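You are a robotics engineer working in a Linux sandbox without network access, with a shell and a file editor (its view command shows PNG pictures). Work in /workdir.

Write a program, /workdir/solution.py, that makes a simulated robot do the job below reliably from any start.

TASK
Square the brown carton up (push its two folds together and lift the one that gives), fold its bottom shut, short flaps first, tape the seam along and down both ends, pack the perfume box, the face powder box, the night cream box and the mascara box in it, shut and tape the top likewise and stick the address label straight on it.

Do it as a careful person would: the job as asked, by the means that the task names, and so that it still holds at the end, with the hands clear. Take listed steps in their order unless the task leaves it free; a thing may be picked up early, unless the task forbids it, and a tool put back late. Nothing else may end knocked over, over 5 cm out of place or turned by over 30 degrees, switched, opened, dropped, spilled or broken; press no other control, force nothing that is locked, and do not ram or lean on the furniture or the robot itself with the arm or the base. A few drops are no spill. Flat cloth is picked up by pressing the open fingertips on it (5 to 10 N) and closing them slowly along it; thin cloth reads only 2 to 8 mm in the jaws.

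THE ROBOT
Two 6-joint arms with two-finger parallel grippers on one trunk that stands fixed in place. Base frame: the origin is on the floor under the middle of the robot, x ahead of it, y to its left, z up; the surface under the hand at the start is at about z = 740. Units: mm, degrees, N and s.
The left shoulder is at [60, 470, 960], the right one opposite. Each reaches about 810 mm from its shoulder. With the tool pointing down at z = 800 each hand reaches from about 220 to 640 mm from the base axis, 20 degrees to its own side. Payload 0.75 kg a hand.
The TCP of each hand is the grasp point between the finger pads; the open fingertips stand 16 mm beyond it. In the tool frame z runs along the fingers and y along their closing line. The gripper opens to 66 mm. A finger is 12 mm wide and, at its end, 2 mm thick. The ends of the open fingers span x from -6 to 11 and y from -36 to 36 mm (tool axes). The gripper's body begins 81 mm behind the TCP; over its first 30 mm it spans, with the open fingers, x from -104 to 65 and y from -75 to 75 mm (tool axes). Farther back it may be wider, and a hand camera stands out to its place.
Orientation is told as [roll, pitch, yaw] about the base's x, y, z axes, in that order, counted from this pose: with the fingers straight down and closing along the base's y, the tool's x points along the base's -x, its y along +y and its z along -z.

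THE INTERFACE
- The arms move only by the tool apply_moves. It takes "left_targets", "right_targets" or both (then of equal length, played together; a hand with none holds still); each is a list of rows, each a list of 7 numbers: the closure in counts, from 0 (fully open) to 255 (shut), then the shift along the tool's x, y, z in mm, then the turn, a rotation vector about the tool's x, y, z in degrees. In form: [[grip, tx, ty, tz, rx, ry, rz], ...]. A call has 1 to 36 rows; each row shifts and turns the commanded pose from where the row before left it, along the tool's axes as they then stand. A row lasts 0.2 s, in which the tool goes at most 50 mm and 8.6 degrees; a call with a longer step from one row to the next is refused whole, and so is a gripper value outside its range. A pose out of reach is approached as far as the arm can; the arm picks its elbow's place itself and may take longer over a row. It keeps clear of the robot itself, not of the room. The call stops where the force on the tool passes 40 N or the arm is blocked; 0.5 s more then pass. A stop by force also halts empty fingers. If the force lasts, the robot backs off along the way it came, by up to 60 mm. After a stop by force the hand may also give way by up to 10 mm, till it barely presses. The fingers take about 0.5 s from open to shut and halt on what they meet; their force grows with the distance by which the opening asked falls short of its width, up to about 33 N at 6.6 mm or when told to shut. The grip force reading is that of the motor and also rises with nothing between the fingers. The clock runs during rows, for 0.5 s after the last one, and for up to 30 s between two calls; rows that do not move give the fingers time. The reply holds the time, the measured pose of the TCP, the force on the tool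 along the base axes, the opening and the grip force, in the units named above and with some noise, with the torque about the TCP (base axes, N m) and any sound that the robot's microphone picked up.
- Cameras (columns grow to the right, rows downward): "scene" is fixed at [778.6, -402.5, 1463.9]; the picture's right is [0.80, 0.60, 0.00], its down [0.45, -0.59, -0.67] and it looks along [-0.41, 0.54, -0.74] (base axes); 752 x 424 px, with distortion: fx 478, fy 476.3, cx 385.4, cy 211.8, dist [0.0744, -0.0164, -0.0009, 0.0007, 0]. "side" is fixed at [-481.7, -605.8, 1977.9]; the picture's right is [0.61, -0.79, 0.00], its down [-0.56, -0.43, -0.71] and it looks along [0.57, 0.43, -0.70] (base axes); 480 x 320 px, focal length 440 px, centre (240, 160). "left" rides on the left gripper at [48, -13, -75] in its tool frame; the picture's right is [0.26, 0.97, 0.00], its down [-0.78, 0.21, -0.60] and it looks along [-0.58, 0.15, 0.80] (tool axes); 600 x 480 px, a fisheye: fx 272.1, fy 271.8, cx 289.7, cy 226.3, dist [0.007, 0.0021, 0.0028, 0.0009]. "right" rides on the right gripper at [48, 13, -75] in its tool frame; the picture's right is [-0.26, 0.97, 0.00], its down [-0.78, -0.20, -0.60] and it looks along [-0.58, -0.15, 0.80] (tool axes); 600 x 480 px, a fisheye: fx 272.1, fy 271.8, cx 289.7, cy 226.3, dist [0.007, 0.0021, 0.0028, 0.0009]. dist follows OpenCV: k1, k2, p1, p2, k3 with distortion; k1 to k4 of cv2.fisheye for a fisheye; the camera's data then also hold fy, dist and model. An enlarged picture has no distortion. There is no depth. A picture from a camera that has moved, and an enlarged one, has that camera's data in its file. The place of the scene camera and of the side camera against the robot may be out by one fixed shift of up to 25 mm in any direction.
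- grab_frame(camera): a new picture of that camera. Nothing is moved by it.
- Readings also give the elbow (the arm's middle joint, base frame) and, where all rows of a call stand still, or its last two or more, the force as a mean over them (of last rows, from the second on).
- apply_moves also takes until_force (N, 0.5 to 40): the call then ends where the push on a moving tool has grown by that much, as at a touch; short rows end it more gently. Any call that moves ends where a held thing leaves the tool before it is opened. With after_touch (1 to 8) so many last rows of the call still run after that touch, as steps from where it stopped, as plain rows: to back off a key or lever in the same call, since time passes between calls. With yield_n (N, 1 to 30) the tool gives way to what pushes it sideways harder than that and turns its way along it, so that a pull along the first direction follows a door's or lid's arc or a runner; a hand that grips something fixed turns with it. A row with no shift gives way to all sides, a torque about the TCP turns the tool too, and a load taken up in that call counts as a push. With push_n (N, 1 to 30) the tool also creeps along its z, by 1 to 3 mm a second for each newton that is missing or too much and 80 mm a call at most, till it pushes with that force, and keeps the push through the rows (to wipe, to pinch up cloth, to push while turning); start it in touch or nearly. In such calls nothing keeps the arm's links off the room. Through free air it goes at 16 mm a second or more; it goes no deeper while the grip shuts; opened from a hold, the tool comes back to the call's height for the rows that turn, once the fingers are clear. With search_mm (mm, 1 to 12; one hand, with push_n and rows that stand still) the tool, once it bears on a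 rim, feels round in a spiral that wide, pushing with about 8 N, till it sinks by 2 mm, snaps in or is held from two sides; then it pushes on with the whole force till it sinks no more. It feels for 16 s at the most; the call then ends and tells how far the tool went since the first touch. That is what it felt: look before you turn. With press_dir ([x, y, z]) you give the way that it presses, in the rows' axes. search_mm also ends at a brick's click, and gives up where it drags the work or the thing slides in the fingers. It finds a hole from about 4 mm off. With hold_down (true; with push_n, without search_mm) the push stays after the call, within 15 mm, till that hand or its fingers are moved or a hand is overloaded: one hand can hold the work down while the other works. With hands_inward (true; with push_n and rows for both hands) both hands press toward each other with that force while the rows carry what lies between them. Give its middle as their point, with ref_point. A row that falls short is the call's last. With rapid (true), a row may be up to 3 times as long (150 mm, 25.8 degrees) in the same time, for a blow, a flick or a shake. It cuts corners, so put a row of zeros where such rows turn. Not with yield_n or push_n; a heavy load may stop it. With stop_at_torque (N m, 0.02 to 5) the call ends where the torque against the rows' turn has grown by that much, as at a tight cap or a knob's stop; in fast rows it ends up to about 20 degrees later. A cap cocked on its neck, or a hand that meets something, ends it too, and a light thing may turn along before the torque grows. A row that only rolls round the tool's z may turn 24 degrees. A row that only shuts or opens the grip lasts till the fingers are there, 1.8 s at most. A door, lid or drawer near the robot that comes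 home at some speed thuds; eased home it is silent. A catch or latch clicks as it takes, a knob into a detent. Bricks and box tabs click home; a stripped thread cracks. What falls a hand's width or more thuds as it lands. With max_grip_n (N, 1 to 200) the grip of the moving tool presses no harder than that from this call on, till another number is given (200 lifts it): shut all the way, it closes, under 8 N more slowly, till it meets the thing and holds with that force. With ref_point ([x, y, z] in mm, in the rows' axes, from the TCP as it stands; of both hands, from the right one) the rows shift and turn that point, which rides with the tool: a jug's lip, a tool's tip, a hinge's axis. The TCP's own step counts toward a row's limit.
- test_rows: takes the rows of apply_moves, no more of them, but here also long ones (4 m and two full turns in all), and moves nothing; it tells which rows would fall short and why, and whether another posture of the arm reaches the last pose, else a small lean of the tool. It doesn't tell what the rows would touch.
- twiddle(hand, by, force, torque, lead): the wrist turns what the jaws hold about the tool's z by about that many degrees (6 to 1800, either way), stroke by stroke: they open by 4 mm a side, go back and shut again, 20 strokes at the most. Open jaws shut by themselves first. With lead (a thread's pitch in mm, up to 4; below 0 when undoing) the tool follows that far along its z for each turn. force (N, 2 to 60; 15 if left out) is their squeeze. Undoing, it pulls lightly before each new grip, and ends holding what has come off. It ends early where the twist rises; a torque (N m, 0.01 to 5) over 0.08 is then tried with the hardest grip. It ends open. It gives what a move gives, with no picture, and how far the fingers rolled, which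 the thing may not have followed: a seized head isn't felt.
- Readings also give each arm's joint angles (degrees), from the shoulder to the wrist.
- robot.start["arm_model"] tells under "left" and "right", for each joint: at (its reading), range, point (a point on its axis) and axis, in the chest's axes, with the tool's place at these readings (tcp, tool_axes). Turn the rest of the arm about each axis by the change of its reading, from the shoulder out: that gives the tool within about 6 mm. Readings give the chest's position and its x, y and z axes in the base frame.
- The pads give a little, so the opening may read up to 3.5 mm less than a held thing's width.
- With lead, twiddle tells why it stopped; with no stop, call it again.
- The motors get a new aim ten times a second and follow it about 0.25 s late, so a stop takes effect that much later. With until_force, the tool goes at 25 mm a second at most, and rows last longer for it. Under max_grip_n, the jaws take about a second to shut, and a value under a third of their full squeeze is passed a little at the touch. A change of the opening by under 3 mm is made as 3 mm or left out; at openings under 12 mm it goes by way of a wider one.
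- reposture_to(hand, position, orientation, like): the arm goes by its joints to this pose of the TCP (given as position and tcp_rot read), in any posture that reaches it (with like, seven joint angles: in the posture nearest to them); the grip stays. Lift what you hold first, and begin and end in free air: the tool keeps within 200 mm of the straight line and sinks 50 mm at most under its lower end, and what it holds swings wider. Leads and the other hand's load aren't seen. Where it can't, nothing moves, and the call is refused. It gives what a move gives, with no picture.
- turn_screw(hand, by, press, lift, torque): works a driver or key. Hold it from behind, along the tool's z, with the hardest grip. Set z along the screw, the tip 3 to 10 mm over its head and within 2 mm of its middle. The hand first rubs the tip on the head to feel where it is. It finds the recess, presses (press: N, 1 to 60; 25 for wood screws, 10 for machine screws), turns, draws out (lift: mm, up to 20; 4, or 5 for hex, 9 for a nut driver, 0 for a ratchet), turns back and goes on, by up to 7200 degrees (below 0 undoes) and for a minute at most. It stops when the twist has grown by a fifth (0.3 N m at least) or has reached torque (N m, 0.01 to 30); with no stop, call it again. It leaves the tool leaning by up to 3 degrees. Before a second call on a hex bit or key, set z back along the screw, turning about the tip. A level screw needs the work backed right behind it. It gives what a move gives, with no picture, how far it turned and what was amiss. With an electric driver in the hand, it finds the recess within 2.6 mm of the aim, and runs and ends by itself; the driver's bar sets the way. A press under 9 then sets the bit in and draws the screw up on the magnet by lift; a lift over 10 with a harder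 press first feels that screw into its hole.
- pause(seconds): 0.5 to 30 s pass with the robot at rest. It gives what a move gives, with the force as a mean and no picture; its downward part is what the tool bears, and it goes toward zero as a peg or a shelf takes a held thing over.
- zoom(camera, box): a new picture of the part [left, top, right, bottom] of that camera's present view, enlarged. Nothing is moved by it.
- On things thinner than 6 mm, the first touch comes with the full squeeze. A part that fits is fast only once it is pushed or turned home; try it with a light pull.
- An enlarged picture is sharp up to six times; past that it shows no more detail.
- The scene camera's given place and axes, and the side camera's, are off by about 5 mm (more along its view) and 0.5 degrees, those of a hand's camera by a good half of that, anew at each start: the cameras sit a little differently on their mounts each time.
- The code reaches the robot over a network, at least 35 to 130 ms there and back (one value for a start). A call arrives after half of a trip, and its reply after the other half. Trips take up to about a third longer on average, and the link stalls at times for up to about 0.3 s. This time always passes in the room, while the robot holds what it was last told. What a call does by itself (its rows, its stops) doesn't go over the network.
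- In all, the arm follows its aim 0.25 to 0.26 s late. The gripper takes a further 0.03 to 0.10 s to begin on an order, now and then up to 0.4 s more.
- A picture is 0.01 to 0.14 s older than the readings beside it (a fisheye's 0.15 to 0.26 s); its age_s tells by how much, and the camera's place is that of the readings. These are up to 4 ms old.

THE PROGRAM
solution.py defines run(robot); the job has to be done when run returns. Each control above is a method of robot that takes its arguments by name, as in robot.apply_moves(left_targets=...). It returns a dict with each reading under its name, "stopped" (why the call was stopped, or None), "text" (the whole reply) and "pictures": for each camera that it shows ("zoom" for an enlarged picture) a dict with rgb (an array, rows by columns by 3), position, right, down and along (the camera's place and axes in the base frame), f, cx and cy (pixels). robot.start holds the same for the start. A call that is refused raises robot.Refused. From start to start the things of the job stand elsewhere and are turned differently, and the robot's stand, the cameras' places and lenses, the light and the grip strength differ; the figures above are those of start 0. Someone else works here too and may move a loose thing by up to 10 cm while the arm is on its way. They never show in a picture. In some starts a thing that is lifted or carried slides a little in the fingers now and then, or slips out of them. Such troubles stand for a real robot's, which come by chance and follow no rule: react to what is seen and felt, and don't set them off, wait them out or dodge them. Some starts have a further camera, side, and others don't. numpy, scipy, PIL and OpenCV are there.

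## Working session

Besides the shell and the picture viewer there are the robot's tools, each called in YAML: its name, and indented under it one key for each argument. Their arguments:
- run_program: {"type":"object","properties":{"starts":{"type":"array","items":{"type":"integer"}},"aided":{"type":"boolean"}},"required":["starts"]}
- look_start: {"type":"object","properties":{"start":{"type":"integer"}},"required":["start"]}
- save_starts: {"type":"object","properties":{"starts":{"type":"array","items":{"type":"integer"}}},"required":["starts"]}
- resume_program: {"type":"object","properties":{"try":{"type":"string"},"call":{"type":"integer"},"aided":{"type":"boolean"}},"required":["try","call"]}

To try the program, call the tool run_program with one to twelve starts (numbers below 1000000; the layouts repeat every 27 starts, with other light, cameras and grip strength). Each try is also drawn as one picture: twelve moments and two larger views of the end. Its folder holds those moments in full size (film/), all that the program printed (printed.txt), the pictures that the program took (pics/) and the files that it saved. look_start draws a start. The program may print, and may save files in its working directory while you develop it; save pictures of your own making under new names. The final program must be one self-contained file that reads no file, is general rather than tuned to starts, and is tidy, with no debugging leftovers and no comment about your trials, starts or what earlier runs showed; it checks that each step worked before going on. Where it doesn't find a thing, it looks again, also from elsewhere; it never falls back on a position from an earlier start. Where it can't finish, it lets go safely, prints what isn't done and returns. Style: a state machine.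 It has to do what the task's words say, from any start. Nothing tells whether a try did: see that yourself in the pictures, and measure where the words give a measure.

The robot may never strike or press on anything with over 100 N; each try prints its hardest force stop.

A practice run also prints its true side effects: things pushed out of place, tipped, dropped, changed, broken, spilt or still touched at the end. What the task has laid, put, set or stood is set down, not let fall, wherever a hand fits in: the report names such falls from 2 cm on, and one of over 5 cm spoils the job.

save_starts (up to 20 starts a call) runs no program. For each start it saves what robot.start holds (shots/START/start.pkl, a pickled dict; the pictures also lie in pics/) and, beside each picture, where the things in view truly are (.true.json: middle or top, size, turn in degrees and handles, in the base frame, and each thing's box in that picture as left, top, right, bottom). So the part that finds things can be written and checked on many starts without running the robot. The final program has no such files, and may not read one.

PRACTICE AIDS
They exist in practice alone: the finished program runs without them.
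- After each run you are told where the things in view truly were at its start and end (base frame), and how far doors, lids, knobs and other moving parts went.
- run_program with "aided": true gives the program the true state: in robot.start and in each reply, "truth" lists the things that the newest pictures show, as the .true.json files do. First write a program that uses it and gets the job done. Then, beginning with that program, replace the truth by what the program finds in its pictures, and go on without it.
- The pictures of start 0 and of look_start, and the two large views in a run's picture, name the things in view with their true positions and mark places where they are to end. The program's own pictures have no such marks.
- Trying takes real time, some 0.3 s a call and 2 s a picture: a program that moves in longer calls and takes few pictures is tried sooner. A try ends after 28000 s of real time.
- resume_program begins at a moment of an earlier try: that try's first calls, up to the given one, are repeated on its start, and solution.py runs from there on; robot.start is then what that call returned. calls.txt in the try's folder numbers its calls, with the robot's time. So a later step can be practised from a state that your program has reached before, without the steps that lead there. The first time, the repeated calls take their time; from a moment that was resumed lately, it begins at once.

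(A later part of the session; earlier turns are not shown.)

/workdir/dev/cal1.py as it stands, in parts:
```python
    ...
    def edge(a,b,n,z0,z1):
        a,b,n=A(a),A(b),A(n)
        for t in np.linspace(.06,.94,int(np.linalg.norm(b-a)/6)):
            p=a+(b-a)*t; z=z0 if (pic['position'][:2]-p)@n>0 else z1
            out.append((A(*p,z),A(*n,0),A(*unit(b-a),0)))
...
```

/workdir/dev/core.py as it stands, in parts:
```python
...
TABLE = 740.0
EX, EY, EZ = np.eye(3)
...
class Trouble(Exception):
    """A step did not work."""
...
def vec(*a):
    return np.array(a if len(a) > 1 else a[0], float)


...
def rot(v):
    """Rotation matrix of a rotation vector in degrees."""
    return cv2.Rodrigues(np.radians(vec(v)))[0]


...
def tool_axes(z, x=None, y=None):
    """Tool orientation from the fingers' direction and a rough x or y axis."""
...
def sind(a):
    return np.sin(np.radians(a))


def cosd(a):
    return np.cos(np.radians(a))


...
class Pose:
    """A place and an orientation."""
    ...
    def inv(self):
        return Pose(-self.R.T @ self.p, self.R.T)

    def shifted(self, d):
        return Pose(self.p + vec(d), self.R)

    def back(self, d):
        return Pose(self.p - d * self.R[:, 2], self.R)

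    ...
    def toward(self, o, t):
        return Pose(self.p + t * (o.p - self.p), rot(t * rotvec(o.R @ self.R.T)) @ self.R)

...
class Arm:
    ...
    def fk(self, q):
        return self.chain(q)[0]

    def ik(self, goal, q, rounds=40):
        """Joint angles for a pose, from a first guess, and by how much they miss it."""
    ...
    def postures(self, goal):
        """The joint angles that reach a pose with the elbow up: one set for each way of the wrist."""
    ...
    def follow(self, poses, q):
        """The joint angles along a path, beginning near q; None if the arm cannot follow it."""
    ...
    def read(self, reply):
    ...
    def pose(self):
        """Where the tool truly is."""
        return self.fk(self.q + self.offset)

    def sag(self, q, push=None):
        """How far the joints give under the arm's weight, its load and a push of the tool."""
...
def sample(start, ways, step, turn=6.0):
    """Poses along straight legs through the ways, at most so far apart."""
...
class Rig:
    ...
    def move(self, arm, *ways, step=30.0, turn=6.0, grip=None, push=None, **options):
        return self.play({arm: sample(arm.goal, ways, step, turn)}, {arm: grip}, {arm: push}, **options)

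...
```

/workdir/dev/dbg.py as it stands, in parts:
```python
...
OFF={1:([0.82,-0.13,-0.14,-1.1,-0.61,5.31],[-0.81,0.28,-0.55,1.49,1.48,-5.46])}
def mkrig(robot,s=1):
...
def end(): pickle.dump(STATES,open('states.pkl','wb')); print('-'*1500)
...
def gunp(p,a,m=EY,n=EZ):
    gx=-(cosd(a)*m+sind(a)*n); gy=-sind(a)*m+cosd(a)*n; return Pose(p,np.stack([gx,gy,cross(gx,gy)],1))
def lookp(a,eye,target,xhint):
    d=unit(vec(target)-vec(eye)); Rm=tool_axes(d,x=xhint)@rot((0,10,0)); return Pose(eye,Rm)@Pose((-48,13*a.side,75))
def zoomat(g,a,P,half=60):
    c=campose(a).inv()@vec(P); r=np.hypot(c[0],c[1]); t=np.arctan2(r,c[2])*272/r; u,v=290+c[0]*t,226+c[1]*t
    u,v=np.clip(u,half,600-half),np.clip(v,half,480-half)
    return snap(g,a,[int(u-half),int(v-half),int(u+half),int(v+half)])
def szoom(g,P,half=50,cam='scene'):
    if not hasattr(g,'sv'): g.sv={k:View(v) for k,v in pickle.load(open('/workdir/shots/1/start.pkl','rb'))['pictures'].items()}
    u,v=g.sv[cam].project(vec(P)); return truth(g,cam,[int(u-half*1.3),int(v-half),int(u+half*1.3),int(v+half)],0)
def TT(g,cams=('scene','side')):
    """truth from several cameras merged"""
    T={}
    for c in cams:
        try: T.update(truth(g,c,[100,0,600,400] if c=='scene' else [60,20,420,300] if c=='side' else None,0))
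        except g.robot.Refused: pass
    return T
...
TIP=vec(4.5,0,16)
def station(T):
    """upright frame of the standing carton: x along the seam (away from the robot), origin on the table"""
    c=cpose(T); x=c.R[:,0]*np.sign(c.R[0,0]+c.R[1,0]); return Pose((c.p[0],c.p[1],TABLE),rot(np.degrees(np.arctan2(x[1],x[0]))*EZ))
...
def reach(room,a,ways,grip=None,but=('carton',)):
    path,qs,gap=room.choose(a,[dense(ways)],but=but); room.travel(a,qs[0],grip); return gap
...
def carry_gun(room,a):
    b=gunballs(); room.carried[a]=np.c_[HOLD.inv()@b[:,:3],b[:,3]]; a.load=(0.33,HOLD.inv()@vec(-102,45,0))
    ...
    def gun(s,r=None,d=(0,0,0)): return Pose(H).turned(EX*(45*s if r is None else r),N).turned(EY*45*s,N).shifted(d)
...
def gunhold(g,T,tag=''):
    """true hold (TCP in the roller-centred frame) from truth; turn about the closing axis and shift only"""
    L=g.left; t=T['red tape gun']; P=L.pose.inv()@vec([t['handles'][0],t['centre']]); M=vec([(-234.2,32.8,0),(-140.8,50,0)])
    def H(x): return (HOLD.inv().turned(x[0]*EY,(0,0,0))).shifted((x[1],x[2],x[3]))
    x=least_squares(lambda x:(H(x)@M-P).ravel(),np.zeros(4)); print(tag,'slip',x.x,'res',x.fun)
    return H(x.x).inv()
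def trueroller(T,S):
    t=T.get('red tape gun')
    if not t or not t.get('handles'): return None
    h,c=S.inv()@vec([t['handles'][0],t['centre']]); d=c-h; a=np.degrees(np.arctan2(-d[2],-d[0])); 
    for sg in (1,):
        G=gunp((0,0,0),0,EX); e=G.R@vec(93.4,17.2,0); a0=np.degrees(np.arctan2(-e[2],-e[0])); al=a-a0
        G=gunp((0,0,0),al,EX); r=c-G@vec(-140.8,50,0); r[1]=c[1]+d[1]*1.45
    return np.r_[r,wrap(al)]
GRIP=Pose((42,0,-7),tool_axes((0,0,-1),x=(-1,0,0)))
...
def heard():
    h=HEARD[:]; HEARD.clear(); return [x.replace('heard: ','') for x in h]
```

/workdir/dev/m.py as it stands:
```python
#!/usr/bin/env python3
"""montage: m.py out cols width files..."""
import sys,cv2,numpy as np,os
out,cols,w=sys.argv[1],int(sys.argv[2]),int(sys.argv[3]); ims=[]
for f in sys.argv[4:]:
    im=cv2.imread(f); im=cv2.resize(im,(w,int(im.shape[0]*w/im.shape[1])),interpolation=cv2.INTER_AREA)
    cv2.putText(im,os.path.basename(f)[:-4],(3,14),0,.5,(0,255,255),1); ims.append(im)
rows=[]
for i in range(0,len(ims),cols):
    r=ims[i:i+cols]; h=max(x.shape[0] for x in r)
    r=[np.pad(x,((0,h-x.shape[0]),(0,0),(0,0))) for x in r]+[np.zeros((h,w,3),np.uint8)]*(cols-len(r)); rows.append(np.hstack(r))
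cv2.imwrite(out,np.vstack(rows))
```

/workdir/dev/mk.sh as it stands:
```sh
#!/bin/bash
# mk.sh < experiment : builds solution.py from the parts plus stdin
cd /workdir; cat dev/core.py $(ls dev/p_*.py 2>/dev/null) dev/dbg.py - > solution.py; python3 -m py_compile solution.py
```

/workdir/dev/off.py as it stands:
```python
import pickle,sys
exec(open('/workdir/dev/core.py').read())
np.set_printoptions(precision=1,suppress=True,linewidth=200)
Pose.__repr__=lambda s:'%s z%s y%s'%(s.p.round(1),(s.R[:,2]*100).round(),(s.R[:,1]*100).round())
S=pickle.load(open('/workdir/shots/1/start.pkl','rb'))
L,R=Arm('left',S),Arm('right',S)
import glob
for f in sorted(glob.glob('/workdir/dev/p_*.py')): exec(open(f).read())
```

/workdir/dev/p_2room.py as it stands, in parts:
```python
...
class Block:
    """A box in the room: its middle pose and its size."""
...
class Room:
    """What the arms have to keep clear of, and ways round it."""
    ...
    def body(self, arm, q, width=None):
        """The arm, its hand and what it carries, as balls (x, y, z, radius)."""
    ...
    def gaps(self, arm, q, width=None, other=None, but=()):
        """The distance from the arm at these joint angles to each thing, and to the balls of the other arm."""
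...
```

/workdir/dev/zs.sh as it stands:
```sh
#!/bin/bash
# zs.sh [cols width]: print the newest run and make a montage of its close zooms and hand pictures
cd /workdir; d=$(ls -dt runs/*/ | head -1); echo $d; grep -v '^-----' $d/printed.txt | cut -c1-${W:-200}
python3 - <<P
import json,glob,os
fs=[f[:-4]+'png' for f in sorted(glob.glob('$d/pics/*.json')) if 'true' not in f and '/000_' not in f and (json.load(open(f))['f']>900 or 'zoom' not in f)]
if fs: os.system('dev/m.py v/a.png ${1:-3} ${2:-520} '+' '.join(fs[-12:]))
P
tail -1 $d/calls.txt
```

View /workdir/v/a.png

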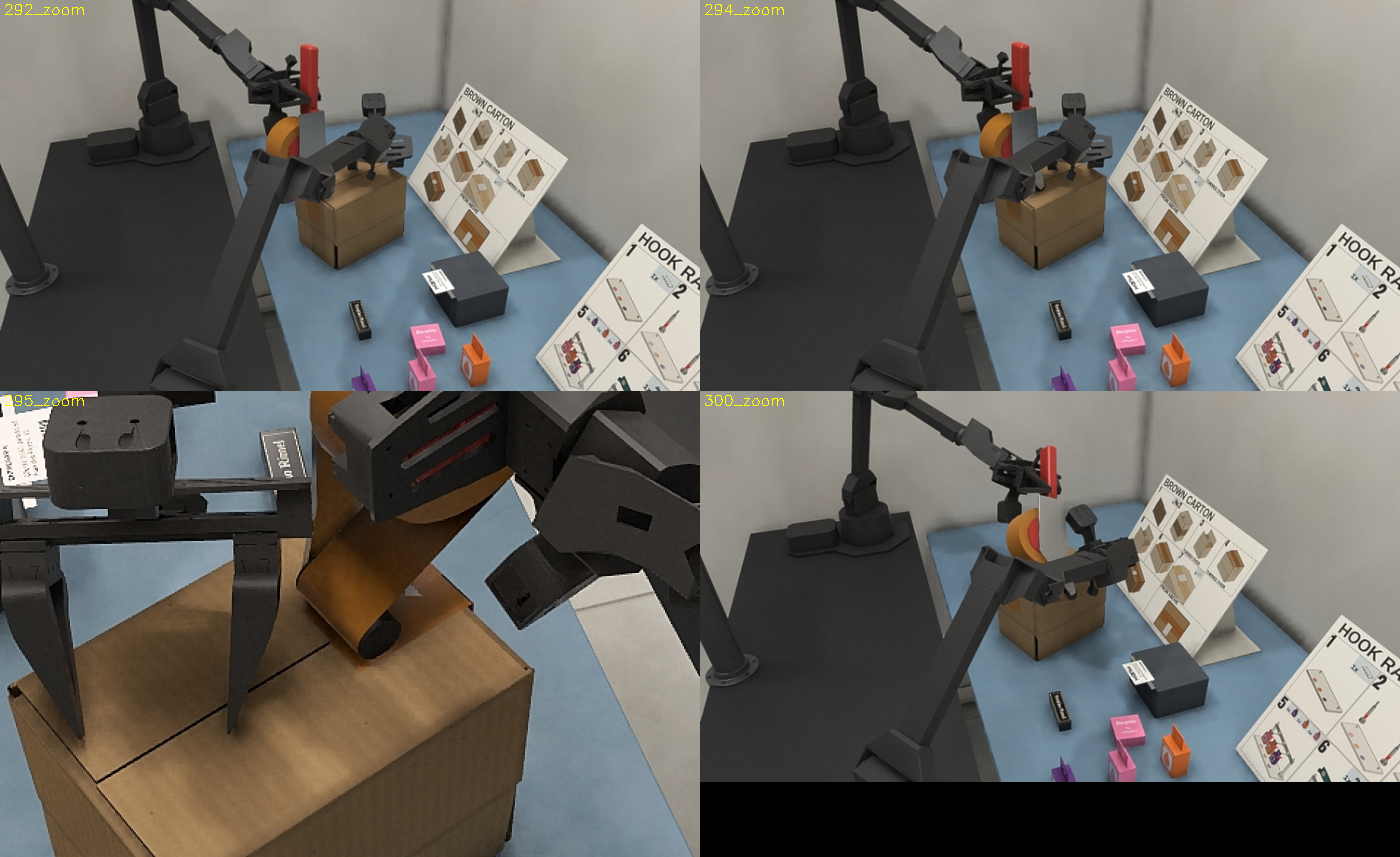

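```bash
cd /workdir; cat > dev/t.py <<'E'
exec(open('/workdir/dev/off.py').read()); exec(open('/workdir/dev/dbg.py').read())
HOLD=Pose((234.2,-32.8,0)).inv()@GRIP
L.offset,R.offset=map(vec,OFF[1]); S0=Pose((430,41,TABLE),rot(22*EZ))
class G: arms=(L,R); left=L; right=R
room=Room(G); carry_gun(room,L)
for run in ('061','062'):
    st=pickle.load(open('/workdir/runs/%s_start1/states.pkl'%run,'rb')); print(run)
    for t,(l,r) in st:
        q=l['q']+L.offset; tau=(l['q_aim']-l['q']+L.sag(q))/L.GIVE
        P=S0.inv()@L.fk(q)@HOLD.inv(); L.grip=255;L.width=22; R.grip=0
        print(t,P.p,'tau6 %.2f'%tau[5],'N %.1f'%(tau[5]/.195), 'gap %.0f'%room.gaps(R,r['q']+R.offset,66,room.body(L,q))['other arm'])
    if run=='062':
        a,b=st[-4][1][1],st[-3][1][1]; l=st[-4][1][0]
        A,B=R.fk(a['q']+R.offset),R.fk(b['q']+R.offset); q=a['q']+R.offset
        for t in np.linspace(0,1,11):
            q=R.ik(A.toward(B,t),q)[0]; print(round(room.gaps(R,q,66,room.body(L,l['q']+L.offset))['other arm']),end=' ')
E
python3 dev/t.py
```

```text
061
378.4 [-124.2    5.   204.8] tau6 -0.36 N -1.8 gap 56
380.4 [-129.2    2.4  115.7] tau6 -0.01 N -0.0 gap 53
381.2 [-130.9    3.1  115.2] tau6 -0.11 N -0.6 gap 55
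382.8 [-118.5    7.3  115.7] tau6 -0.37 N -1.9 gap 43
383.7 [-117.7    7.1  116. ] tau6 -0.58 N -3.0 gap 42
384.6 [-116.5    6.8  116.1] tau6 -0.72 N -3.7 gap 41
385.5 [-113.5    7.3  116. ] tau6 -1.05 N -5.4 gap 40
387.2 [-110.9    5.9  135.8] tau6 -1.02 N -5.2 gap 41
388.9 [-110.1    6.1  163.4] tau6 -0.76 N -3.9 gap 45
390.9 [-112.2    3.4  192. ] tau6 -0.03 N -0.2 gap 50
392.2 [-87.7   5.8 189.4] tau6 -0.11 N -0.6 gap 31
393.3 [-85.8   6.1 182. ] tau6 -0.16 N -0.8 gap 31
395.4 [-50.2   5.4 182.3] tau6 -0.36 N -1.9 gap 1
396.7 [-50.    5.2 182.5] tau6 -0.44 N -2.3 gap -1
398.7 [-46.5   5.6 182.6] tau6 -0.39 N -2.0 gap 22
400.1 [-46.2   5.7 182.6] tau6 -0.39 N -2.0 gap 24
406.4 [ 49.5   8.  180.7] tau6 -0.59 N -3.0 gap 23
410.7 [ 98.6   9.4 179.2] tau6 -0.65 N -3.3 gap 51
412.4 [ 99.8   6.9 178.8] tau6 -0.70 N -3.6 gap 50
413.5 [ 99.8   6.4 178.7] tau6 -0.50 N -2.6 gap 50
414.7 [ 99.4   5.7 178.8] tau6 -0.35 N -1.8 gap 49
415.8 [ 99.3   4.5 178.7] tau6 -0.24 N -1.2 gap 48
417.7 [ 88.7  -0.4 178.2] tau6 -0.28 N -1.5 gap 37
419.2 [ 76.7  -3.1 177.8] tau6 -0.76 N -3.9 gap 26
420.9 [ 65.8  -4.4 174. ] tau6 -1.06 N -5.5 gap 17
062
384.3 [-116.5   -0.6  112.9] tau6 -0.62 N -3.2 gap 42
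385.2 [-113.5   -1.7  112.8] tau6 -1.16 N -5.9 gap 40
386.1 [-103.3   -1.   112.6] tau6 -1.34 N -6.8 gap 33
387.1 [-93.2  -0.3 113.1] tau6 -1.34 N -6.9 gap 28
388.5 [-88.7  -0.1 124.7] tau6 -1.09 N -5.6 gap 27
389.8 [-88.2  -1.6 141.8] tau6 -0.89 N -4.6 gap 27
391.3 [-88.6  -0.9 157.6] tau6 -0.62 N -3.2 gap 29
392.8 [-105.6   -3.7  171.8] tau6 -0.19 N -1.0 gap 42
394.3 [-111.2   -3.3  189.1] tau6 -0.10 N -0.5 gap 48
395.4 [-90.9  -2.6 185.7] tau6 -0.17 N -0.9 gap 32
396.7 [-85.4  -4.5 181.6] tau6 -0.21 N -1.1 gap 27
398.9 [-49.3  -5.5 181.4] tau6 -0.52 N -2.6 gap -3
400.3 [-44.9  -5.3 181.9] tau6 -0.40 N -2.1 gap -4
402.3 [-53.5  -6.8 176.6] tau6 -0.59 N -3.0 gap -6
403.7 [-58.7  -4.1 168.4] tau6 -0.84 N -4.3 gap -0
407.1 [-54.6 -14.7 169.4] tau6 -1.09 N -5.6 gap 3
-4 -3 -3 -2 3 5 2 -1 -3 -10 -14 
```

```bash
cd /workdir
dev/mk.sh <<'E'
def run(robot):
  try:
    global HOLD
    g=mkrig(robot); L,R=g.arms; room=Room(g); HOLD=Pose((234.2,-32.8,0)).inv()@GRIP
    T=TT(g); S=station(T)
    HOLD=gunhold(g,T,'start'); carry_gun(room,L); RC=HOLD.inv().p
    W=lambda s,z,a: S@gunp((s,0,z),a,EX)@HOLD
    def N(): return -((L.q_aim-L.q+L.sag(L.q+L.offset))/L.GIVE)[5]/.195
    def to(s,z,a,f=(0,0),step=5,pic=0):
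        why=g.move(L,W(s,z,a),step=step,turn=3,push=(S.R@(f[0],0,f[1]),RC)); T=TT(g,('scene',)); G=S.inv()@L.pose@HOLD.inv(); tr=trueroller(T,S)
        print(vec(s,z,a),vec(f),'read',G.p,'true',tr,'N %.1f'%N(),'w',L.width,heard())
        if pic: szoom(g,L.pose@RC,45,'side')
    to(-116,110,80,(3,0))
    for f in (4.5,5,5.5,6,6.5): to(-116,140,80,(f,0)); to(-116,110,80,(f,0))
    for f in (5,4,3,2,1): to(-116,150,80,(f,0)); to(-116,110,80,(f,0))
    to(-140,150,80); szoom(g,S@(-104,0,130),45,'side'); szoom(g,S@(-104,0,130),45,'scene')
  finally: end()
E
```

```text
(no output)
```

resume_program:
  try: "061_start1"
  call: 230
  aided: true

```text
start 1: the program ran to its end; ended at 430 s after 49 calls; force stops 0; side effects: pc carton back bottom is still touched; pc carton front bottom is still touched; pc gun is still touched; picture: runs/063_start1/film.png
truly, at the start (base frame, mm): perfume box middle [323.0, 280.0, 757.0], turned 13.0 degrees; brown carton inside top [355.0, 105.0, 813.0], turned -90.0 degrees; face powder box middle [459.0, -317.0, 752.0], turned -10.0 degrees; night cream box middle [473.0, 291.0, 758.0], turned 164.0 degrees; mascara box middle [359.0, -225.0, 751.0], turned 175.0 degrees; address label middle [513.0, -240.0, 815.0], turned -90.0 degrees; brown carton left bottom flap middle [318.0, 135.0, 748.0], turned to 0.0 degrees (shut 90.0, open 0.0); brown carton front bottom flap middle [314.0, 105.0, 742.0], turned to 0.0 degrees (shut 90.0, open 0.0); brown carton left wall middle [395.0, 135.0, 748.0], turned to 2.0 degrees (shut 90.0, open 0.0); brown carton back bottom flap middle [314.0, -35.0, 751.0], turned to 0.0 degrees (shut 90.0, open 0.0); brown carton right bottom flap middle [318.0, -65.0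, 744.0], turned to -0.0 degrees (shut 90.0, open 0.0); brown carton left top flap middle [472.0, 135.0, 748.0], turned to 0.0 degrees (shut 90.0, open 0.0); brown carton front top flap middle [476.0, 105.0, 742.0], turned to 0.0 degrees (shut 90.0, open 0.0); brown carton back wall middle [395.0, -35.0, 751.0], turned to 178.0 degrees (shut 90.0, open 0.0); brown carton right wall middle [395.0, -65.0, 744.0], turned to 2.0 degrees (shut 90.0, open 0.0); brown carton back top flap middle [476.0, -35.0, 751.0], turned to 0.0 degrees (shut 90.0, open 0.0)
truly, at the end (base frame, mm): brown carton middle [404.0, 109.0, 856.0], turned -158.0 degrees; perfume box middle [323.0, 280.0, 757.0], turned 13.0 degrees; brown carton inside top [430.0, 42.0, 896.0], turned -158.0 degrees; face powder box middle [459.0, -317.0, 752.0], turned -10.0 degrees; night cream box middle [472.0, 292.0, 758.0], turned 163.0 degrees; mascara box middle [359.0, -225.0, 751.0], turned 175.0 degrees; address label middle [513.0, -240.0, 815.0], turned -90.0 degrees; brown carton left bottom flap middle [491.0, 66.0, 898.0], turned to 90.0 degrees (shut 90.0, open 0.0); brown carton back bottom flap middle [442.0, 8.0, 902.0], turned to 90.3 degrees (shut 90.0, open 0.0); brown carton front bottom flap middle [417.0, 76.0, 902.0], turned to 90.3 degrees (shut 90.0, open 0.0); brown carton left wall middle [524.0, 79.0, 856.0], turned to 89.4 degrees (shut 90.0, open 0.0); red tape gun middle [279.0, -21.0, 1029.0], turned -143.0 degrees; brown carton back wall middle [455.0, -25.0, 856.0], turned to 90.6 degrees (shut 90.0, open 0.0); brown carton right bottom flap middle [368.0, 17.0, 898.0], turned to 90.0 degrees (shut 90.0, open 0.0); brown carton left top flap middle [525.0, 79.0, 779.0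], turned to -1.2 degrees (shut 90.0, open 0.0); brown carton back top flap middle [455.0, -25.0, 775.0], turned to 1.1 degrees (shut 90.0, open 0.0)
truly, parts that move: brown carton left bottom flap turns from 90 (shut) to 0 (open) degrees: 0 at the start, 0 to 90 on the way, 90 at the end; brown carton front bottom flap turns from 90 (shut) to 0 (open) degrees: 0 at the start, 0 to 90.3 on the way, 90.3 at the end; brown carton left wall turns from 90 (shut) to 0 (open) degrees: 2 at the start, 2 to 89.4 on the way, 89.4 at the end; brown carton back bottom flap turns from 90 (shut) to 0 (open) degrees: 0 at the start, 0 to 90.3 on the way, 90.3 at the end; brown carton right bottom flap turns from 90 (shut) to 0 (open) degrees: -0 at the start, -0 to 90 on the way, 90 at the end; brown carton left top flap turns from 90 (shut) to 0 (open) degrees: 0 at the start, -1.2 to 0 on the way, -1.2 at the end; brown carton front top flap turns from 90 (shut) to 0 (open) degrees: 0 at the start, 0 to 0 on the way, 0 at the end; brown carton back wall turns from 90 (shut) to 0 (open) degrees: 178 at the start, 90.6 to 178 on the way, 90.6 at the end
108.    78.4] N 3.8 w 22.1 []
[-116.  150.   80.] [4. 0.] read [-105.7    3.2  143.5] true [-114.5   -4.3  142.2   78.8] N 2.1 w 22.1 []
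[-116.  110.   80.] [4. 0.] read [-105.3    2.4  108.8] true [-117.9   -4.7  106.8   77.9] N 2.8 w 22.1 []
[-116.  150.   80.] [3. 0.] read [-106.1    2.4  143.4] true [-116.4   -3.7  142.9   78.1] N 1.8 w 22.1 []
[-116.  110.   80.] [3. 0.] read [-105.7    2.4  107.8] true [-118.1   -6.4  106.7   77.4] N 2.2 w 22.1 []
[-116.  150.   80.] [2. 0.] read [-108.4    3.5  142.6] true [-116.    -6.6  141.    78.4] N 1.3 w 22.1 ['snap']
[-116.  110.   80.] [2. 0.] read [-108.7    2.2  107.5] true [-117.4   -7.5  105.9   78.2] N 1.8 w 22.0 []
[-116.  150.   80.] [1. 0.] read [-113.2    2.8  143. ] true [-115.9   -7.7  141.2   78.9] N 1.3 w 21.8 []
[-116.  110.   80.] [1. 0.] read [-113.3    0.9  107.3] true [-116.4  -10.1  105.3   79.2] N 0.9 w 21.8 []
[-140.  150.   80.] [0. 0.] read [-138.9    1.4  143.6] true [-139.    -9.1  141.5   79.7] N 0.9 w 21.8 []
------------------------------------------------------------------------------------------------------------------------------------------------------------------------------------------------------------------------------------------------------------------------------------------------------------------------------------------------------------------------------------------------------------------------------------------------------------------------------------------------------------------------------------------------------------------------------------------------------------------------------------------------------------------------------------------------------------------------------------------------------------------------------------------------------------------------------------------------------------------------------------------------------------------------------------------------------------------------------------------------------------------------------------------------------------------------------------------------------------------------------------------------------------------------------------------------------------------------------------------------------------------------------------------------------------------------------------------------------------------------------------------------------------------------------------------------------------------------------------------------------------------------------------------------------------
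```

```bash
cd /workdir; W=260 dev/zs.sh 2 600
```

```text
runs/063_start1/
restored 1.69
start slip [-1.4 -1.7  0.1  0.3] res [-0.4 -0.5 -0.   0.4  0.5  0. ]
[-116.  110.   80.] [3. 0.] read [-116.6    0.8  109.9] true [-115.2   -0.4  109.9   80.5] N 3.1 w 21.8 []
[-116.  140.   80.] [4.5 0. ] read [-114.2    1.7  134.5] true [-117.     0.3  134.4   79.4] N 4.5 w 21.8 []
[-116.  110.   80.] [4.5 0. ] read [-113.7    1.8  109.4] true [-116.2   -0.5  108.3   79.2] N 5.3 w 21.8 []
[-116.  140.   80.] [5. 0.] read [-111.9    2.9  133.3] true [-116.7    1.   133.1   78.7] N 4.5 w 21.8 ['rip']
[-116.  110.   80.] [5. 0.] read [-111.     0.5  109.1] true [-116.2   -3.1  108.3   79. ] N 5.5 w 21.8 []
[-116.  140.   80.] [5.5 0. ] read [-108.6    2.9  133.3] true [-115.3   -0.8  132.3   79.2] N 4.7 w 22.0 ['rip']
[-116.  110.   80.] [5.5 0. ] read [-108.3    2.9  109.6] true [-114.9    0.1  108.3   79.2] N 5.2 w 22.0 []
[-116.  140.   80.] [6. 0.] read [-107.9    3.9  133.4] true [-117.7   -1.7  133.    78.3] N 5.0 w 22.1 ['rip']
[-116.  110.   80.] [6. 0.] read [-107.2    3.1  109.9] true [-115.1   -1.6  109.2   78.8] N 5.5 w 22.1 []
[-116.  140.   80.] [6.5 0. ] read [-105.3    3.6  133.4] true [-115.4   -3.9  132.2   78.8] N 4.9 w 22.1 ['rip']
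[-116.  110.   80.] [6.5 0. ] read [-105.3    1.8  108.9] true [-116.5   -5.3  108.    78.4] N 5.3 w 22.1 []
[-116.  150.   80.] [5. 0.] read [-105.9    3.8  143.4] true [-114.7   -3.3  143.1   78.6] N 3.3 w 22.1 []
[-116.  110.   80.] [5. 0.] read [-105.1    2.4  109. ] true [-116.5   -5.3  108.    78.4] N 3.8 w 22.1 []
[-116.  150.   80.] [4. 0.] read [-105.7    3.2  143.5] true [-114.5   -4.3  142.2   78.8] N 2.1 w 22.1 []
[-116.  110.   80.] [4. 0.] read [-105.3    2.4  108.8] true [-117.9   -4.7  106.8   77.9] N 2.8 w 22.1 []
[-116.  150.   80.] [3. 0.] read [-106.1    2.4  143.4] true [-116.4   -3.7  142.9   78.1] N 1.8 w 22.1 []
[-116.  110.   80.] [3. 0.] read [-105.7    2.4  107.8] true [-118.1   -6.4  106.7   77.4] N 2.2 w 22.1 []
[-116.  150.   80.] [2. 0.] read [-108.4    3.5  142.6] true [-116.    -6.6  141.    78.4] N 1.3 w 22.1 ['snap']
[-116.  110.   80.] [2. 0.] read [-108.7    2.2  107.5] true [-117.4   -7.5  105.9   78.2] N 1.8 w 22.0 []
[-116.  150.   80.] [1. 0.] read [-113.2    2.8  143. ] true [-115.9   -7.7  141.2   78.9] N 1.3 w 21.8 []
[-116.  110.   80.] [1. 0.] read [-113.3    0.9  107.3] true [-116.4  -10.1  105.3   79.2] N 0.9 w 21.8 []
[-140.  150.   80.] [0. 0.] read [-138.9    1.4  143.6] true [-139.    -9.1  141.5   79.7] N 0.9 w 21.8 []
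279 430.1 s zoom
```

View /workdir/v/a.png

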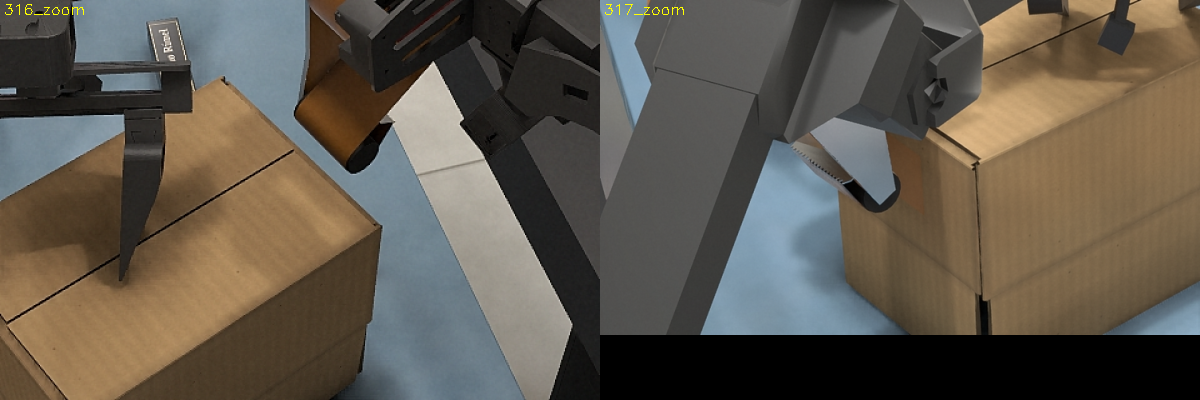

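```bash
cd /workdir
tail -16 runs/062_start1/calls.txt
cat > dev/t.py <<'E'
exec(open('/workdir/dev/off.py').read()); exec(open('/workdir/dev/dbg.py').read())
HOLD=Pose((234.2,-32.8,0)).inv()@GRIP
L.offset,R.offset=map(vec,OFF[1]); S=Pose((430,41,TABLE),rot(22*EZ))
class G: arms=(L,R); left=L; right=R
room=Room(G); carry_gun(room,L); L.grip=255;L.width=22; R.grip=0
st=pickle.load(open('/workdir/runs/062_start1/states.pkl','rb'))
l,r=[x for t,x in st if abs(t-396.7)<.1][0]
gun=room.body(L,l['q']+L.offset); q=r['q']+R.offset; A=R.fk(q); print(S.inv()@A)
for s2,t2,lean in ((5,-56,55),(15,-61,55),(15,-61,60)):
    P2=S@Pose((s2,t2,166),tool_axes((0,sind(lean),-cosd(lean)),x=-EZ))@Pose(-TIP)
    path=sample(A,[A.shifted((0,0,15)),P2.shifted(S.R@(25,-10,15)),P2],12); qs=R.follow(path,q)
    print([round(room.gaps(R,x,66,gun)['other arm']) for x in qs], qs[-1])
    W=lambda s,z,a: S@gunp((s,0,z),a,EX)@HOLD
    ks=[(-85,178,82),(-50,178,80),(0,178,68),(50,178,50),(90,178,32),(114,176,27),(116,116,25),(116,116,60)]
    print([round(room.gaps(R,qs[-1],66,room.body(L,L.postures(W(*k))[0]))['other arm']) for k in ks])
E
python3 dev/t.py
```

```text
249 392.8 s apply_moves
250 392.9 s zoom
251 394.3 s apply_moves
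252 394.4 s zoom
253 395.4 s apply_moves
254 395.5 s zoom
255 396.7 s apply_moves
256 396.8 s zoom
257 398.9 s apply_moves
258 399.0 s zoom
259 399.1 s zoom
260 400.3 s apply_moves
261 402.3 s apply_moves
262 403.7 s apply_moves
263 407.1 s apply_moves
264 407.2 s zoom
[ 59.  -10.7 180. ] z[ 40.  53. -75.] y[-80.  59.  -1.]
[28, 26, 32, 40, 47, 56, 69, 69, 70, 61, 52, 44] [  33.    47.6   58.7 -122.2  -71.8   82.4]
[45, 21, 25, 17, 41, 61, 70, 51]
[28, 26, 34, 43, 51, 62, 76, 79, 81, 72, 63, 55] [  32.3   49.9   54.4 -122.9  -73.5   83.8]
[57, 31, 25, 21, 37, 55, 64, 51]
[28, 26, 34, 43, 53, 65, 77, 79, 81, 72, 63, 55] [  31.3   50.6   56.2 -117.2  -73.8   79.6]
[57, 31, 25, 21, 37, 55, 64, 52]
```

```bash
cd /workdir; dev/mk.sh <<'E'
def run(robot):
  try:
    global HOLD
    g=mkrig(robot); L,R=g.arms; room=Room(g); HOLD=Pose((234.2,-32.8,0)).inv()@GRIP
    T=TT(g); S=station(T); szoom(g,S@(-104,0,140),45,'scene')
    HOLD=gunhold(g,T,'start'); carry_gun(room,L); RC=HOLD.inv().p
    st={'t':0}
    W=lambda s,z,a: S@gunp((s,st['t'],z),a,EX)@HOLD
    def to(s,z,a,f=(0,0),step=5,pic=0):
        why=g.move(L,W(s,z,a),step=step,turn=3,push=(S.R@(f[0],0,f[1]),RC)); T=TT(g,('scene',)); G=S.inv()@L.pose@HOLD.inv(); tr=trueroller(T,S)
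        print(vec(s,z,a),vec(f),'read',G.p,round(np.degrees(np.arctan2(-G.R[2,0],-G.R[0,0])),1),'true',tr,'F',S.R.T@L.force,'w',L.width,(S.inv()@station(T).p)[:2],heard())
        if pic: szoom(g,L.pose@RC,45,pic)
        if why or abs(tr[1])>22: raise Trouble(why)
        return G.p
    P2=S@Pose((15,-61,166),tool_axes((0,sind(55),-cosd(55)),x=-EZ))@Pose(-TIP)
    g.move(R,R.pose.shifted((0,0,15)),step=5)
    g.move(R,P2.shifted(S.R@(25,-10,15)),P2.shifted((0,0,10)),step=15); g.move(R,P2,P2,step=5,push=((0,0,-18),TIP))
    D=3
    for s,a in ((-55,78),(-20,70),(15,60),(50,48),(80,35),(98,28)):
        p=to(s,178,a,(D,-6),7); D=np.clip(D+.2*(s-p[0]),0,9)
    for k in range(6):
        p=to(114,176,26,(D,-5),4)
        if p[0]>111: break
        D+=1
    to(116,162,25,(-3,-3),4); to(116,156,25,(-8,-3),3); to(116,144,25,(-9,-4),3); to(116,130,25,(-9,-4),3); to(116,116,25,(-9,-4),3,'scene')
  finally: end()
E
```

```text
(no output)
```

resume_program:
  try: "062_start1"
  call: 256
  aided: true

```text
start 1: the program ran to its end; ended at 429 s after 32 calls; force stops 0; side effects: pc carton back bottom is still touched; pc gun is still touched; picture: runs/064_start1/film.png
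truly, at the start (base frame, mm): perfume box middle [323.0, 280.0, 757.0], turned 13.0 degrees; brown carton inside top [355.0, 105.0, 813.0], turned -90.0 degrees; face powder box middle [459.0, -317.0, 752.0], turned -10.0 degrees; night cream box middle [473.0, 291.0, 758.0], turned 164.0 degrees; mascara box middle [359.0, -225.0, 751.0], turned 175.0 degrees; address label middle [513.0, -240.0, 815.0], turned -90.0 degrees; brown carton left bottom flap middle [318.0, 135.0, 748.0], turned to 0.0 degrees (shut 90.0, open 0.0); brown carton front bottom flap middle [314.0, 105.0, 742.0], turned to 0.0 degrees (shut 90.0, open 0.0); brown carton left wall middle [395.0, 135.0, 748.0], turned to 2.0 degrees (shut 90.0, open 0.0); brown carton back bottom flap middle [314.0, -35.0, 751.0], turned to 0.0 degrees (shut 90.0, open 0.0); brown carton right bottom flap middle [318.0, -65.0, 744.0], turned to -0.0 degrees (shut 90.0, open 0.0); brown carton left top flap middle [472.0, 135.0, 748.0], turned to 0.0 degrees (shut 90.0, open 0.0); brown carton front top flap middle [476.0, 105.0, 742.0], turned to 0.0 degrees (shut 90.0, open 0.0); brown carton back wall middle [395.0, -35.0, 751.0], turned to 178.0 degrees (shut 90.0, open 0.0); brown carton right wall middle [395.0, -65.0, 744.0], turned to 2.0 degrees (shut 90.0, open 0.0); brown carton back top flap middle [476.0, -35.0, 751.0], turned to 0.0 degrees (shut 90.0, open 0.0)
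truly, at the end (base frame, mm): brown carton middle [404.0, 106.0, 856.0], turned -158.0 degrees; perfume box middle [323.0, 280.0, 757.0], turned 13.0 degrees; brown carton inside top [430.0, 39.0, 896.0], turned -158.0 degrees; face powder box middle [459.0, -317.0, 752.0], turned -10.0 degrees; night cream box middle [472.0, 292.0, 758.0], turned 163.0 degrees; mascara box middle [359.0, -225.0, 751.0], turned 175.0 degrees; address label middle [513.0, -240.0, 815.0], turned -90.0 degrees; brown carton back bottom flap middle [442.0, 5.0, 902.0], turned to 90.3 degrees (shut 90.0, open 0.0); brown carton back wall middle [456.0, -28.0, 856.0], turned to 90.6 degrees (shut 90.0, open 0.0); red tape gun middle [622.0, 118.0, 933.0], turned -162.0 degrees; brown carton left bottom flap middle [491.0, 64.0, 898.0], turned to 90.0 degrees (shut 90.0, open 0.0); brown carton front bottom flap middle [417.0, 73.0, 902.0], turned to 90.3 degrees (shut 90.0, open 0.0); brown carton right bottom flap middle [368.0, 14.0, 898.0], turned to 90.0 degrees (shut 90.0, open 0.0); brown carton left wall middle [524.0, 77.0, 856.0], turned to 89.4 degrees (shut 90.0, open 0.0); brown carton back top flap middle [455.0, -26.0, 775.0], turned to 2.9 degrees (shut 90.0, open 0.0); brown carton right wall middle [335.0, 1.0, 856.0], turned to 89.4 degrees (shut 90.0, open 0.0)
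truly, parts that move: brown carton left bottom flap turns from 90 (shut) to 0 (open) degrees: 0 at the start, 0 to 90 on the way, 90 at the end; brown carton front bottom flap turns from 90 (shut) to 0 (open) degrees: 0 at the start, 0 to 90.4 on the way, 90.3 at the end; brown carton left wall turns from 90 (shut) to 0 (open) degrees: 2 at the start, 2 to 89.4 on the way, 89.4 at the end; brown carton back bottom flap turns from 90 (shut) to 0 (open) degrees: 0 at the start, 0 to 90.3 on the way, 90.3 at the end; brown carton right bottom flap turns from 90 (shut) to 0 (open) degrees: -0 at the start, -0 to 90 on the way, 90 at the end; brown carton left top flap turns from 90 (shut) to 0 (open) degrees: 0 at the start, -1.2 to 0 on the way, -1.2 at the end; brown carton front top flap turns from 90 (shut) to 0 (open) degrees: 0 at the start, 0 to 0 on the way, 0 at the end; brown carton back wall turns from 90 (shut) to 0 (open) degrees: 178 at the start, 90.6 to 178 on the way, 90.6 at the end
e [ 76.8  11.4 175.6  32.8] F [-5.2  3.8  1.8] w 22.1 [-0.1 -2.6] ['rip, rip']
[ 98. 178.  28.] [ 1.6 -6. ] read [ 99.    7.9 169.9] 27.9 true [ 92.6   9.2 176.1  25. ] F [-5.4  3.   3.3] w 22.1 [-0.1 -2.6] ['rip']
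[114. 176.  26.] [ 1.3 -5. ] read [128.   12.2 144. ] 31.0 true [129.5  10.2 138.8  32.1] F [-9.   4.8 -3.3] w 21.8 [-0.7 -2.9] []
[116. 162.  25.] [-3. -3.] read [113.4   6.4 143. ] 27.0 true [114.7   6.2 137.4  28.2] F [-7.6  5.8 -1.4] w 21.8 [-1.  -2.9] []
[116. 156.  25.] [-8. -3.] read [106.9   3.4 141.4] 25.7 true [114.3   5.8 126.3  30. ] F [ 3.5 -0.2 -2.6] w 22.3 [-1.  -2.9] ['rip']
[116. 144.  25.] [-9. -4.] read [103.7   5.2 125.5] 25.4 true [114.5   5.5 106.   31.4] F [ 5.7 -0.9 -2. ] w 22.7 [-1.  -2.9] ['rip']
[116. 130.  25.] [-9. -4.] read [103.2   5.5 113. ] 25.6 true [114.8   5.9  92.1  31.9] F [ 5.   0.1 -1.4] w 22.9 [-1.  -2.9] []
[116. 116.  25.] [-9. -4.] read [101.9   6.7  97.3] 25.4 true [113.8   6.2  76.1  31.9] F [ 2.2  1.9 -1.8] w 22.9 [-1. -3.] []
------------------------------------------------------------------------------------------------------------------------------------------------------------------------------------------------------------------------------------------------------------------------------------------------------------------------------------------------------------------------------------------------------------------------------------------------------------------------------------------------------------------------------------------------------------------------------------------------------------------------------------------------------------------------------------------------------------------------------------------------------------------------------------------------------------------------------------------------------------------------------------------------------------------------------------------------------------------------------------------------------------------------------------------------------------------------------------------------------------------------------------------------------------------------------------------------------------------------------------------------------------------------------------------------------------------------------------------------------------------------------------------------------------------------------------------------------------------------------------------------------------------------------------------------------------
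```

```bash
cd /workdir; W=260 dev/zs.sh 2 600
```

```text
runs/064_start1/
restored 0.75
start slip [-0.1 -5.2 -0.4  0.4] res [-0.2 -0.1 -0.   0.2  0.1  0. ]
[-55. 178.  78.] [ 3. -6.] read [-39.    3.1 176.2] 80.3 true [-37.6   2.  176.   80.7] F [-3.1  3.3  2.5] w 21.8 [-0.2 -0.2] ['rip, rip']
[-20. 178.  70.] [ 0. -6.] read [-29.7   0.6 176.9] 68.2 true [-27.8   3.5 176.7  68.6] F [-2.7  3.3  3.3] w 21.8 [-0.4 -2.4] ['rip']
[ 15. 178.  60.] [ 1.9 -6. ] read [ 15.7   3.  176.6] 59.4 true [ 13.6   4.8 176.6  58.9] F [-3.6  3.   3.5] w 21.8 [-0.3 -2.5] ['rip']
[ 50. 178.  48.] [ 1.8 -6. ] read [ 50.1   5.5 175.1] 47.3 true [ 46.9   9.6 175.7  46.3] F [-6.1  3.7  3.1] w 21.8 [-0.2 -2.5] ['rip, rip']
[ 80. 178.  35.] [ 1.8 -6. ] read [ 81.1   8.  171.8] 34.8 true [ 76.8  11.4 175.6  32.8] F [-5.2  3.8  1.8] w 22.1 [-0.1 -2.6] ['rip, rip']
[ 98. 178.  28.] [ 1.6 -6. ] read [ 99.    7.9 169.9] 27.9 true [ 92.6   9.2 176.1  25. ] F [-5.4  3.   3.3] w 22.1 [-0.1 -2.6] ['rip']
[114. 176.  26.] [ 1.3 -5. ] read [128.   12.2 144. ] 31.0 true [129.5  10.2 138.8  32.1] F [-9.   4.8 -3.3] w 21.8 [-0.7 -2.9] []
[116. 162.  25.] [-3. -3.] read [113.4   6.4 143. ] 27.0 true [114.7   6.2 137.4  28.2] F [-7.6  5.8 -1.4] w 21.8 [-1.  -2.9] []
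[116. 156.  25.] [-8. -3.] read [106.9   3.4 141.4] 25.7 true [114.3   5.8 126.3  30. ] F [ 3.5 -0.2 -2.6] w 22.3 [-1.  -2.9] ['rip']
[116. 144.  25.] [-9. -4.] read [103.7   5.2 125.5] 25.4 true [114.5   5.5 106.   31.4] F [ 5.7 -0.9 -2. ] w 22.7 [-1.  -2.9] ['rip']
[116. 130.  25.] [-9. -4.] read [103.2   5.5 113. ] 25.6 true [114.8   5.9  92.1  31.9] F [ 5.   0.1 -1.4] w 22.9 [-1.  -2.9] []
[116. 116.  25.] [-9. -4.] read [101.9   6.7  97.3] 25.4 true [113.8   6.2  76.1  31.9] F [ 2.2  1.9 -1.8] w 22.9 [-1. -3.] []
288 428.9 s zoom
```

View /workdir/v/a.png

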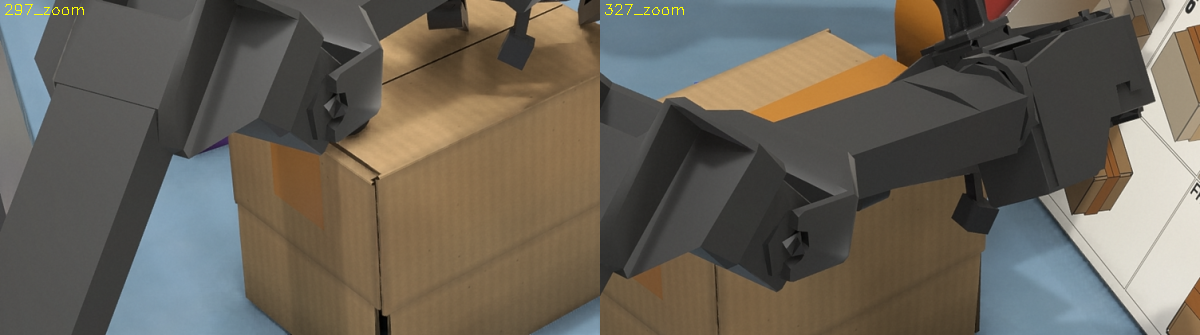

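```bash
cd /workdir; tail -12 runs/064_start1/calls.txt
dev/mk.sh <<'E'
def run(robot):
  try:
    global HOLD
    g=mkrig(robot); L,R=g.arms; room=Room(g); HOLD=Pose((234.2,-32.8,0)).inv()@GRIP
    T=TT(g); S=station(T)
    carry_gun(room,L); RC=HOLD.inv().p
    W=lambda s,z,a: S@gunp((s,0,z),a,EX)@HOLD
    def to(s,z,a,f=(0,0),step=5,pic=0):
        why=g.move(L,W(s,z,a),step=step,turn=3,push=(S.R@(f[0],0,f[1]),RC)); T=TT(g,('scene',)); G=S.inv()@L.pose@HOLD.inv(); tr=trueroller(T,S)
        print(vec(s,z,a),vec(f),'read',G.p,round(np.degrees(np.arctan2(-G.R[2,0],-G.R[0,0])),1),'true',tr,'F',S.R.T@L.force,'w',L.width,(S.inv()@station(T).p)[:2],heard())
        if pic: szoom(g,L.pose@RC,45,pic)
        return G.p
    to(116,140,25,(-9,-1),3); to(116,128,25,(-9,-1),3)
    for a in (35,42,48,54,60,66): to(116,128,a,(-5,-1),3)
    to(150,135,60); to(150,260,60,step=15)
    g.move(R,R.pose.shifted((0,0,20)),R.pose.shifted((0,-150,100)),step=15)
    szoom(g,S@(0,0,140),80,'scene'); szoom(g,S@(0,0,140),50,'side')
    P=lookp(R,S@(190,-190,270),S@(104,0,130),-EZ); room.blocks['c']=Block(S@Pose((0,0,83)),(210,150,166))
    print(R.postures(P)); reach(room,R,[P,P.back(5)],but=()); zoomat(g,R,S@(104,0,130),90)
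  finally: end()
E
```

```text
277 420.7 s zoom
278 422.3 s apply_moves
279 422.4 s zoom
280 423.5 s apply_moves
281 423.6 s zoom
282 425.2 s apply_moves
283 425.4 s zoom
284 427.0 s apply_moves
285 427.1 s zoom
286 428.7 s apply_moves
287 428.8 s zoom
288 428.9 s zoom
```

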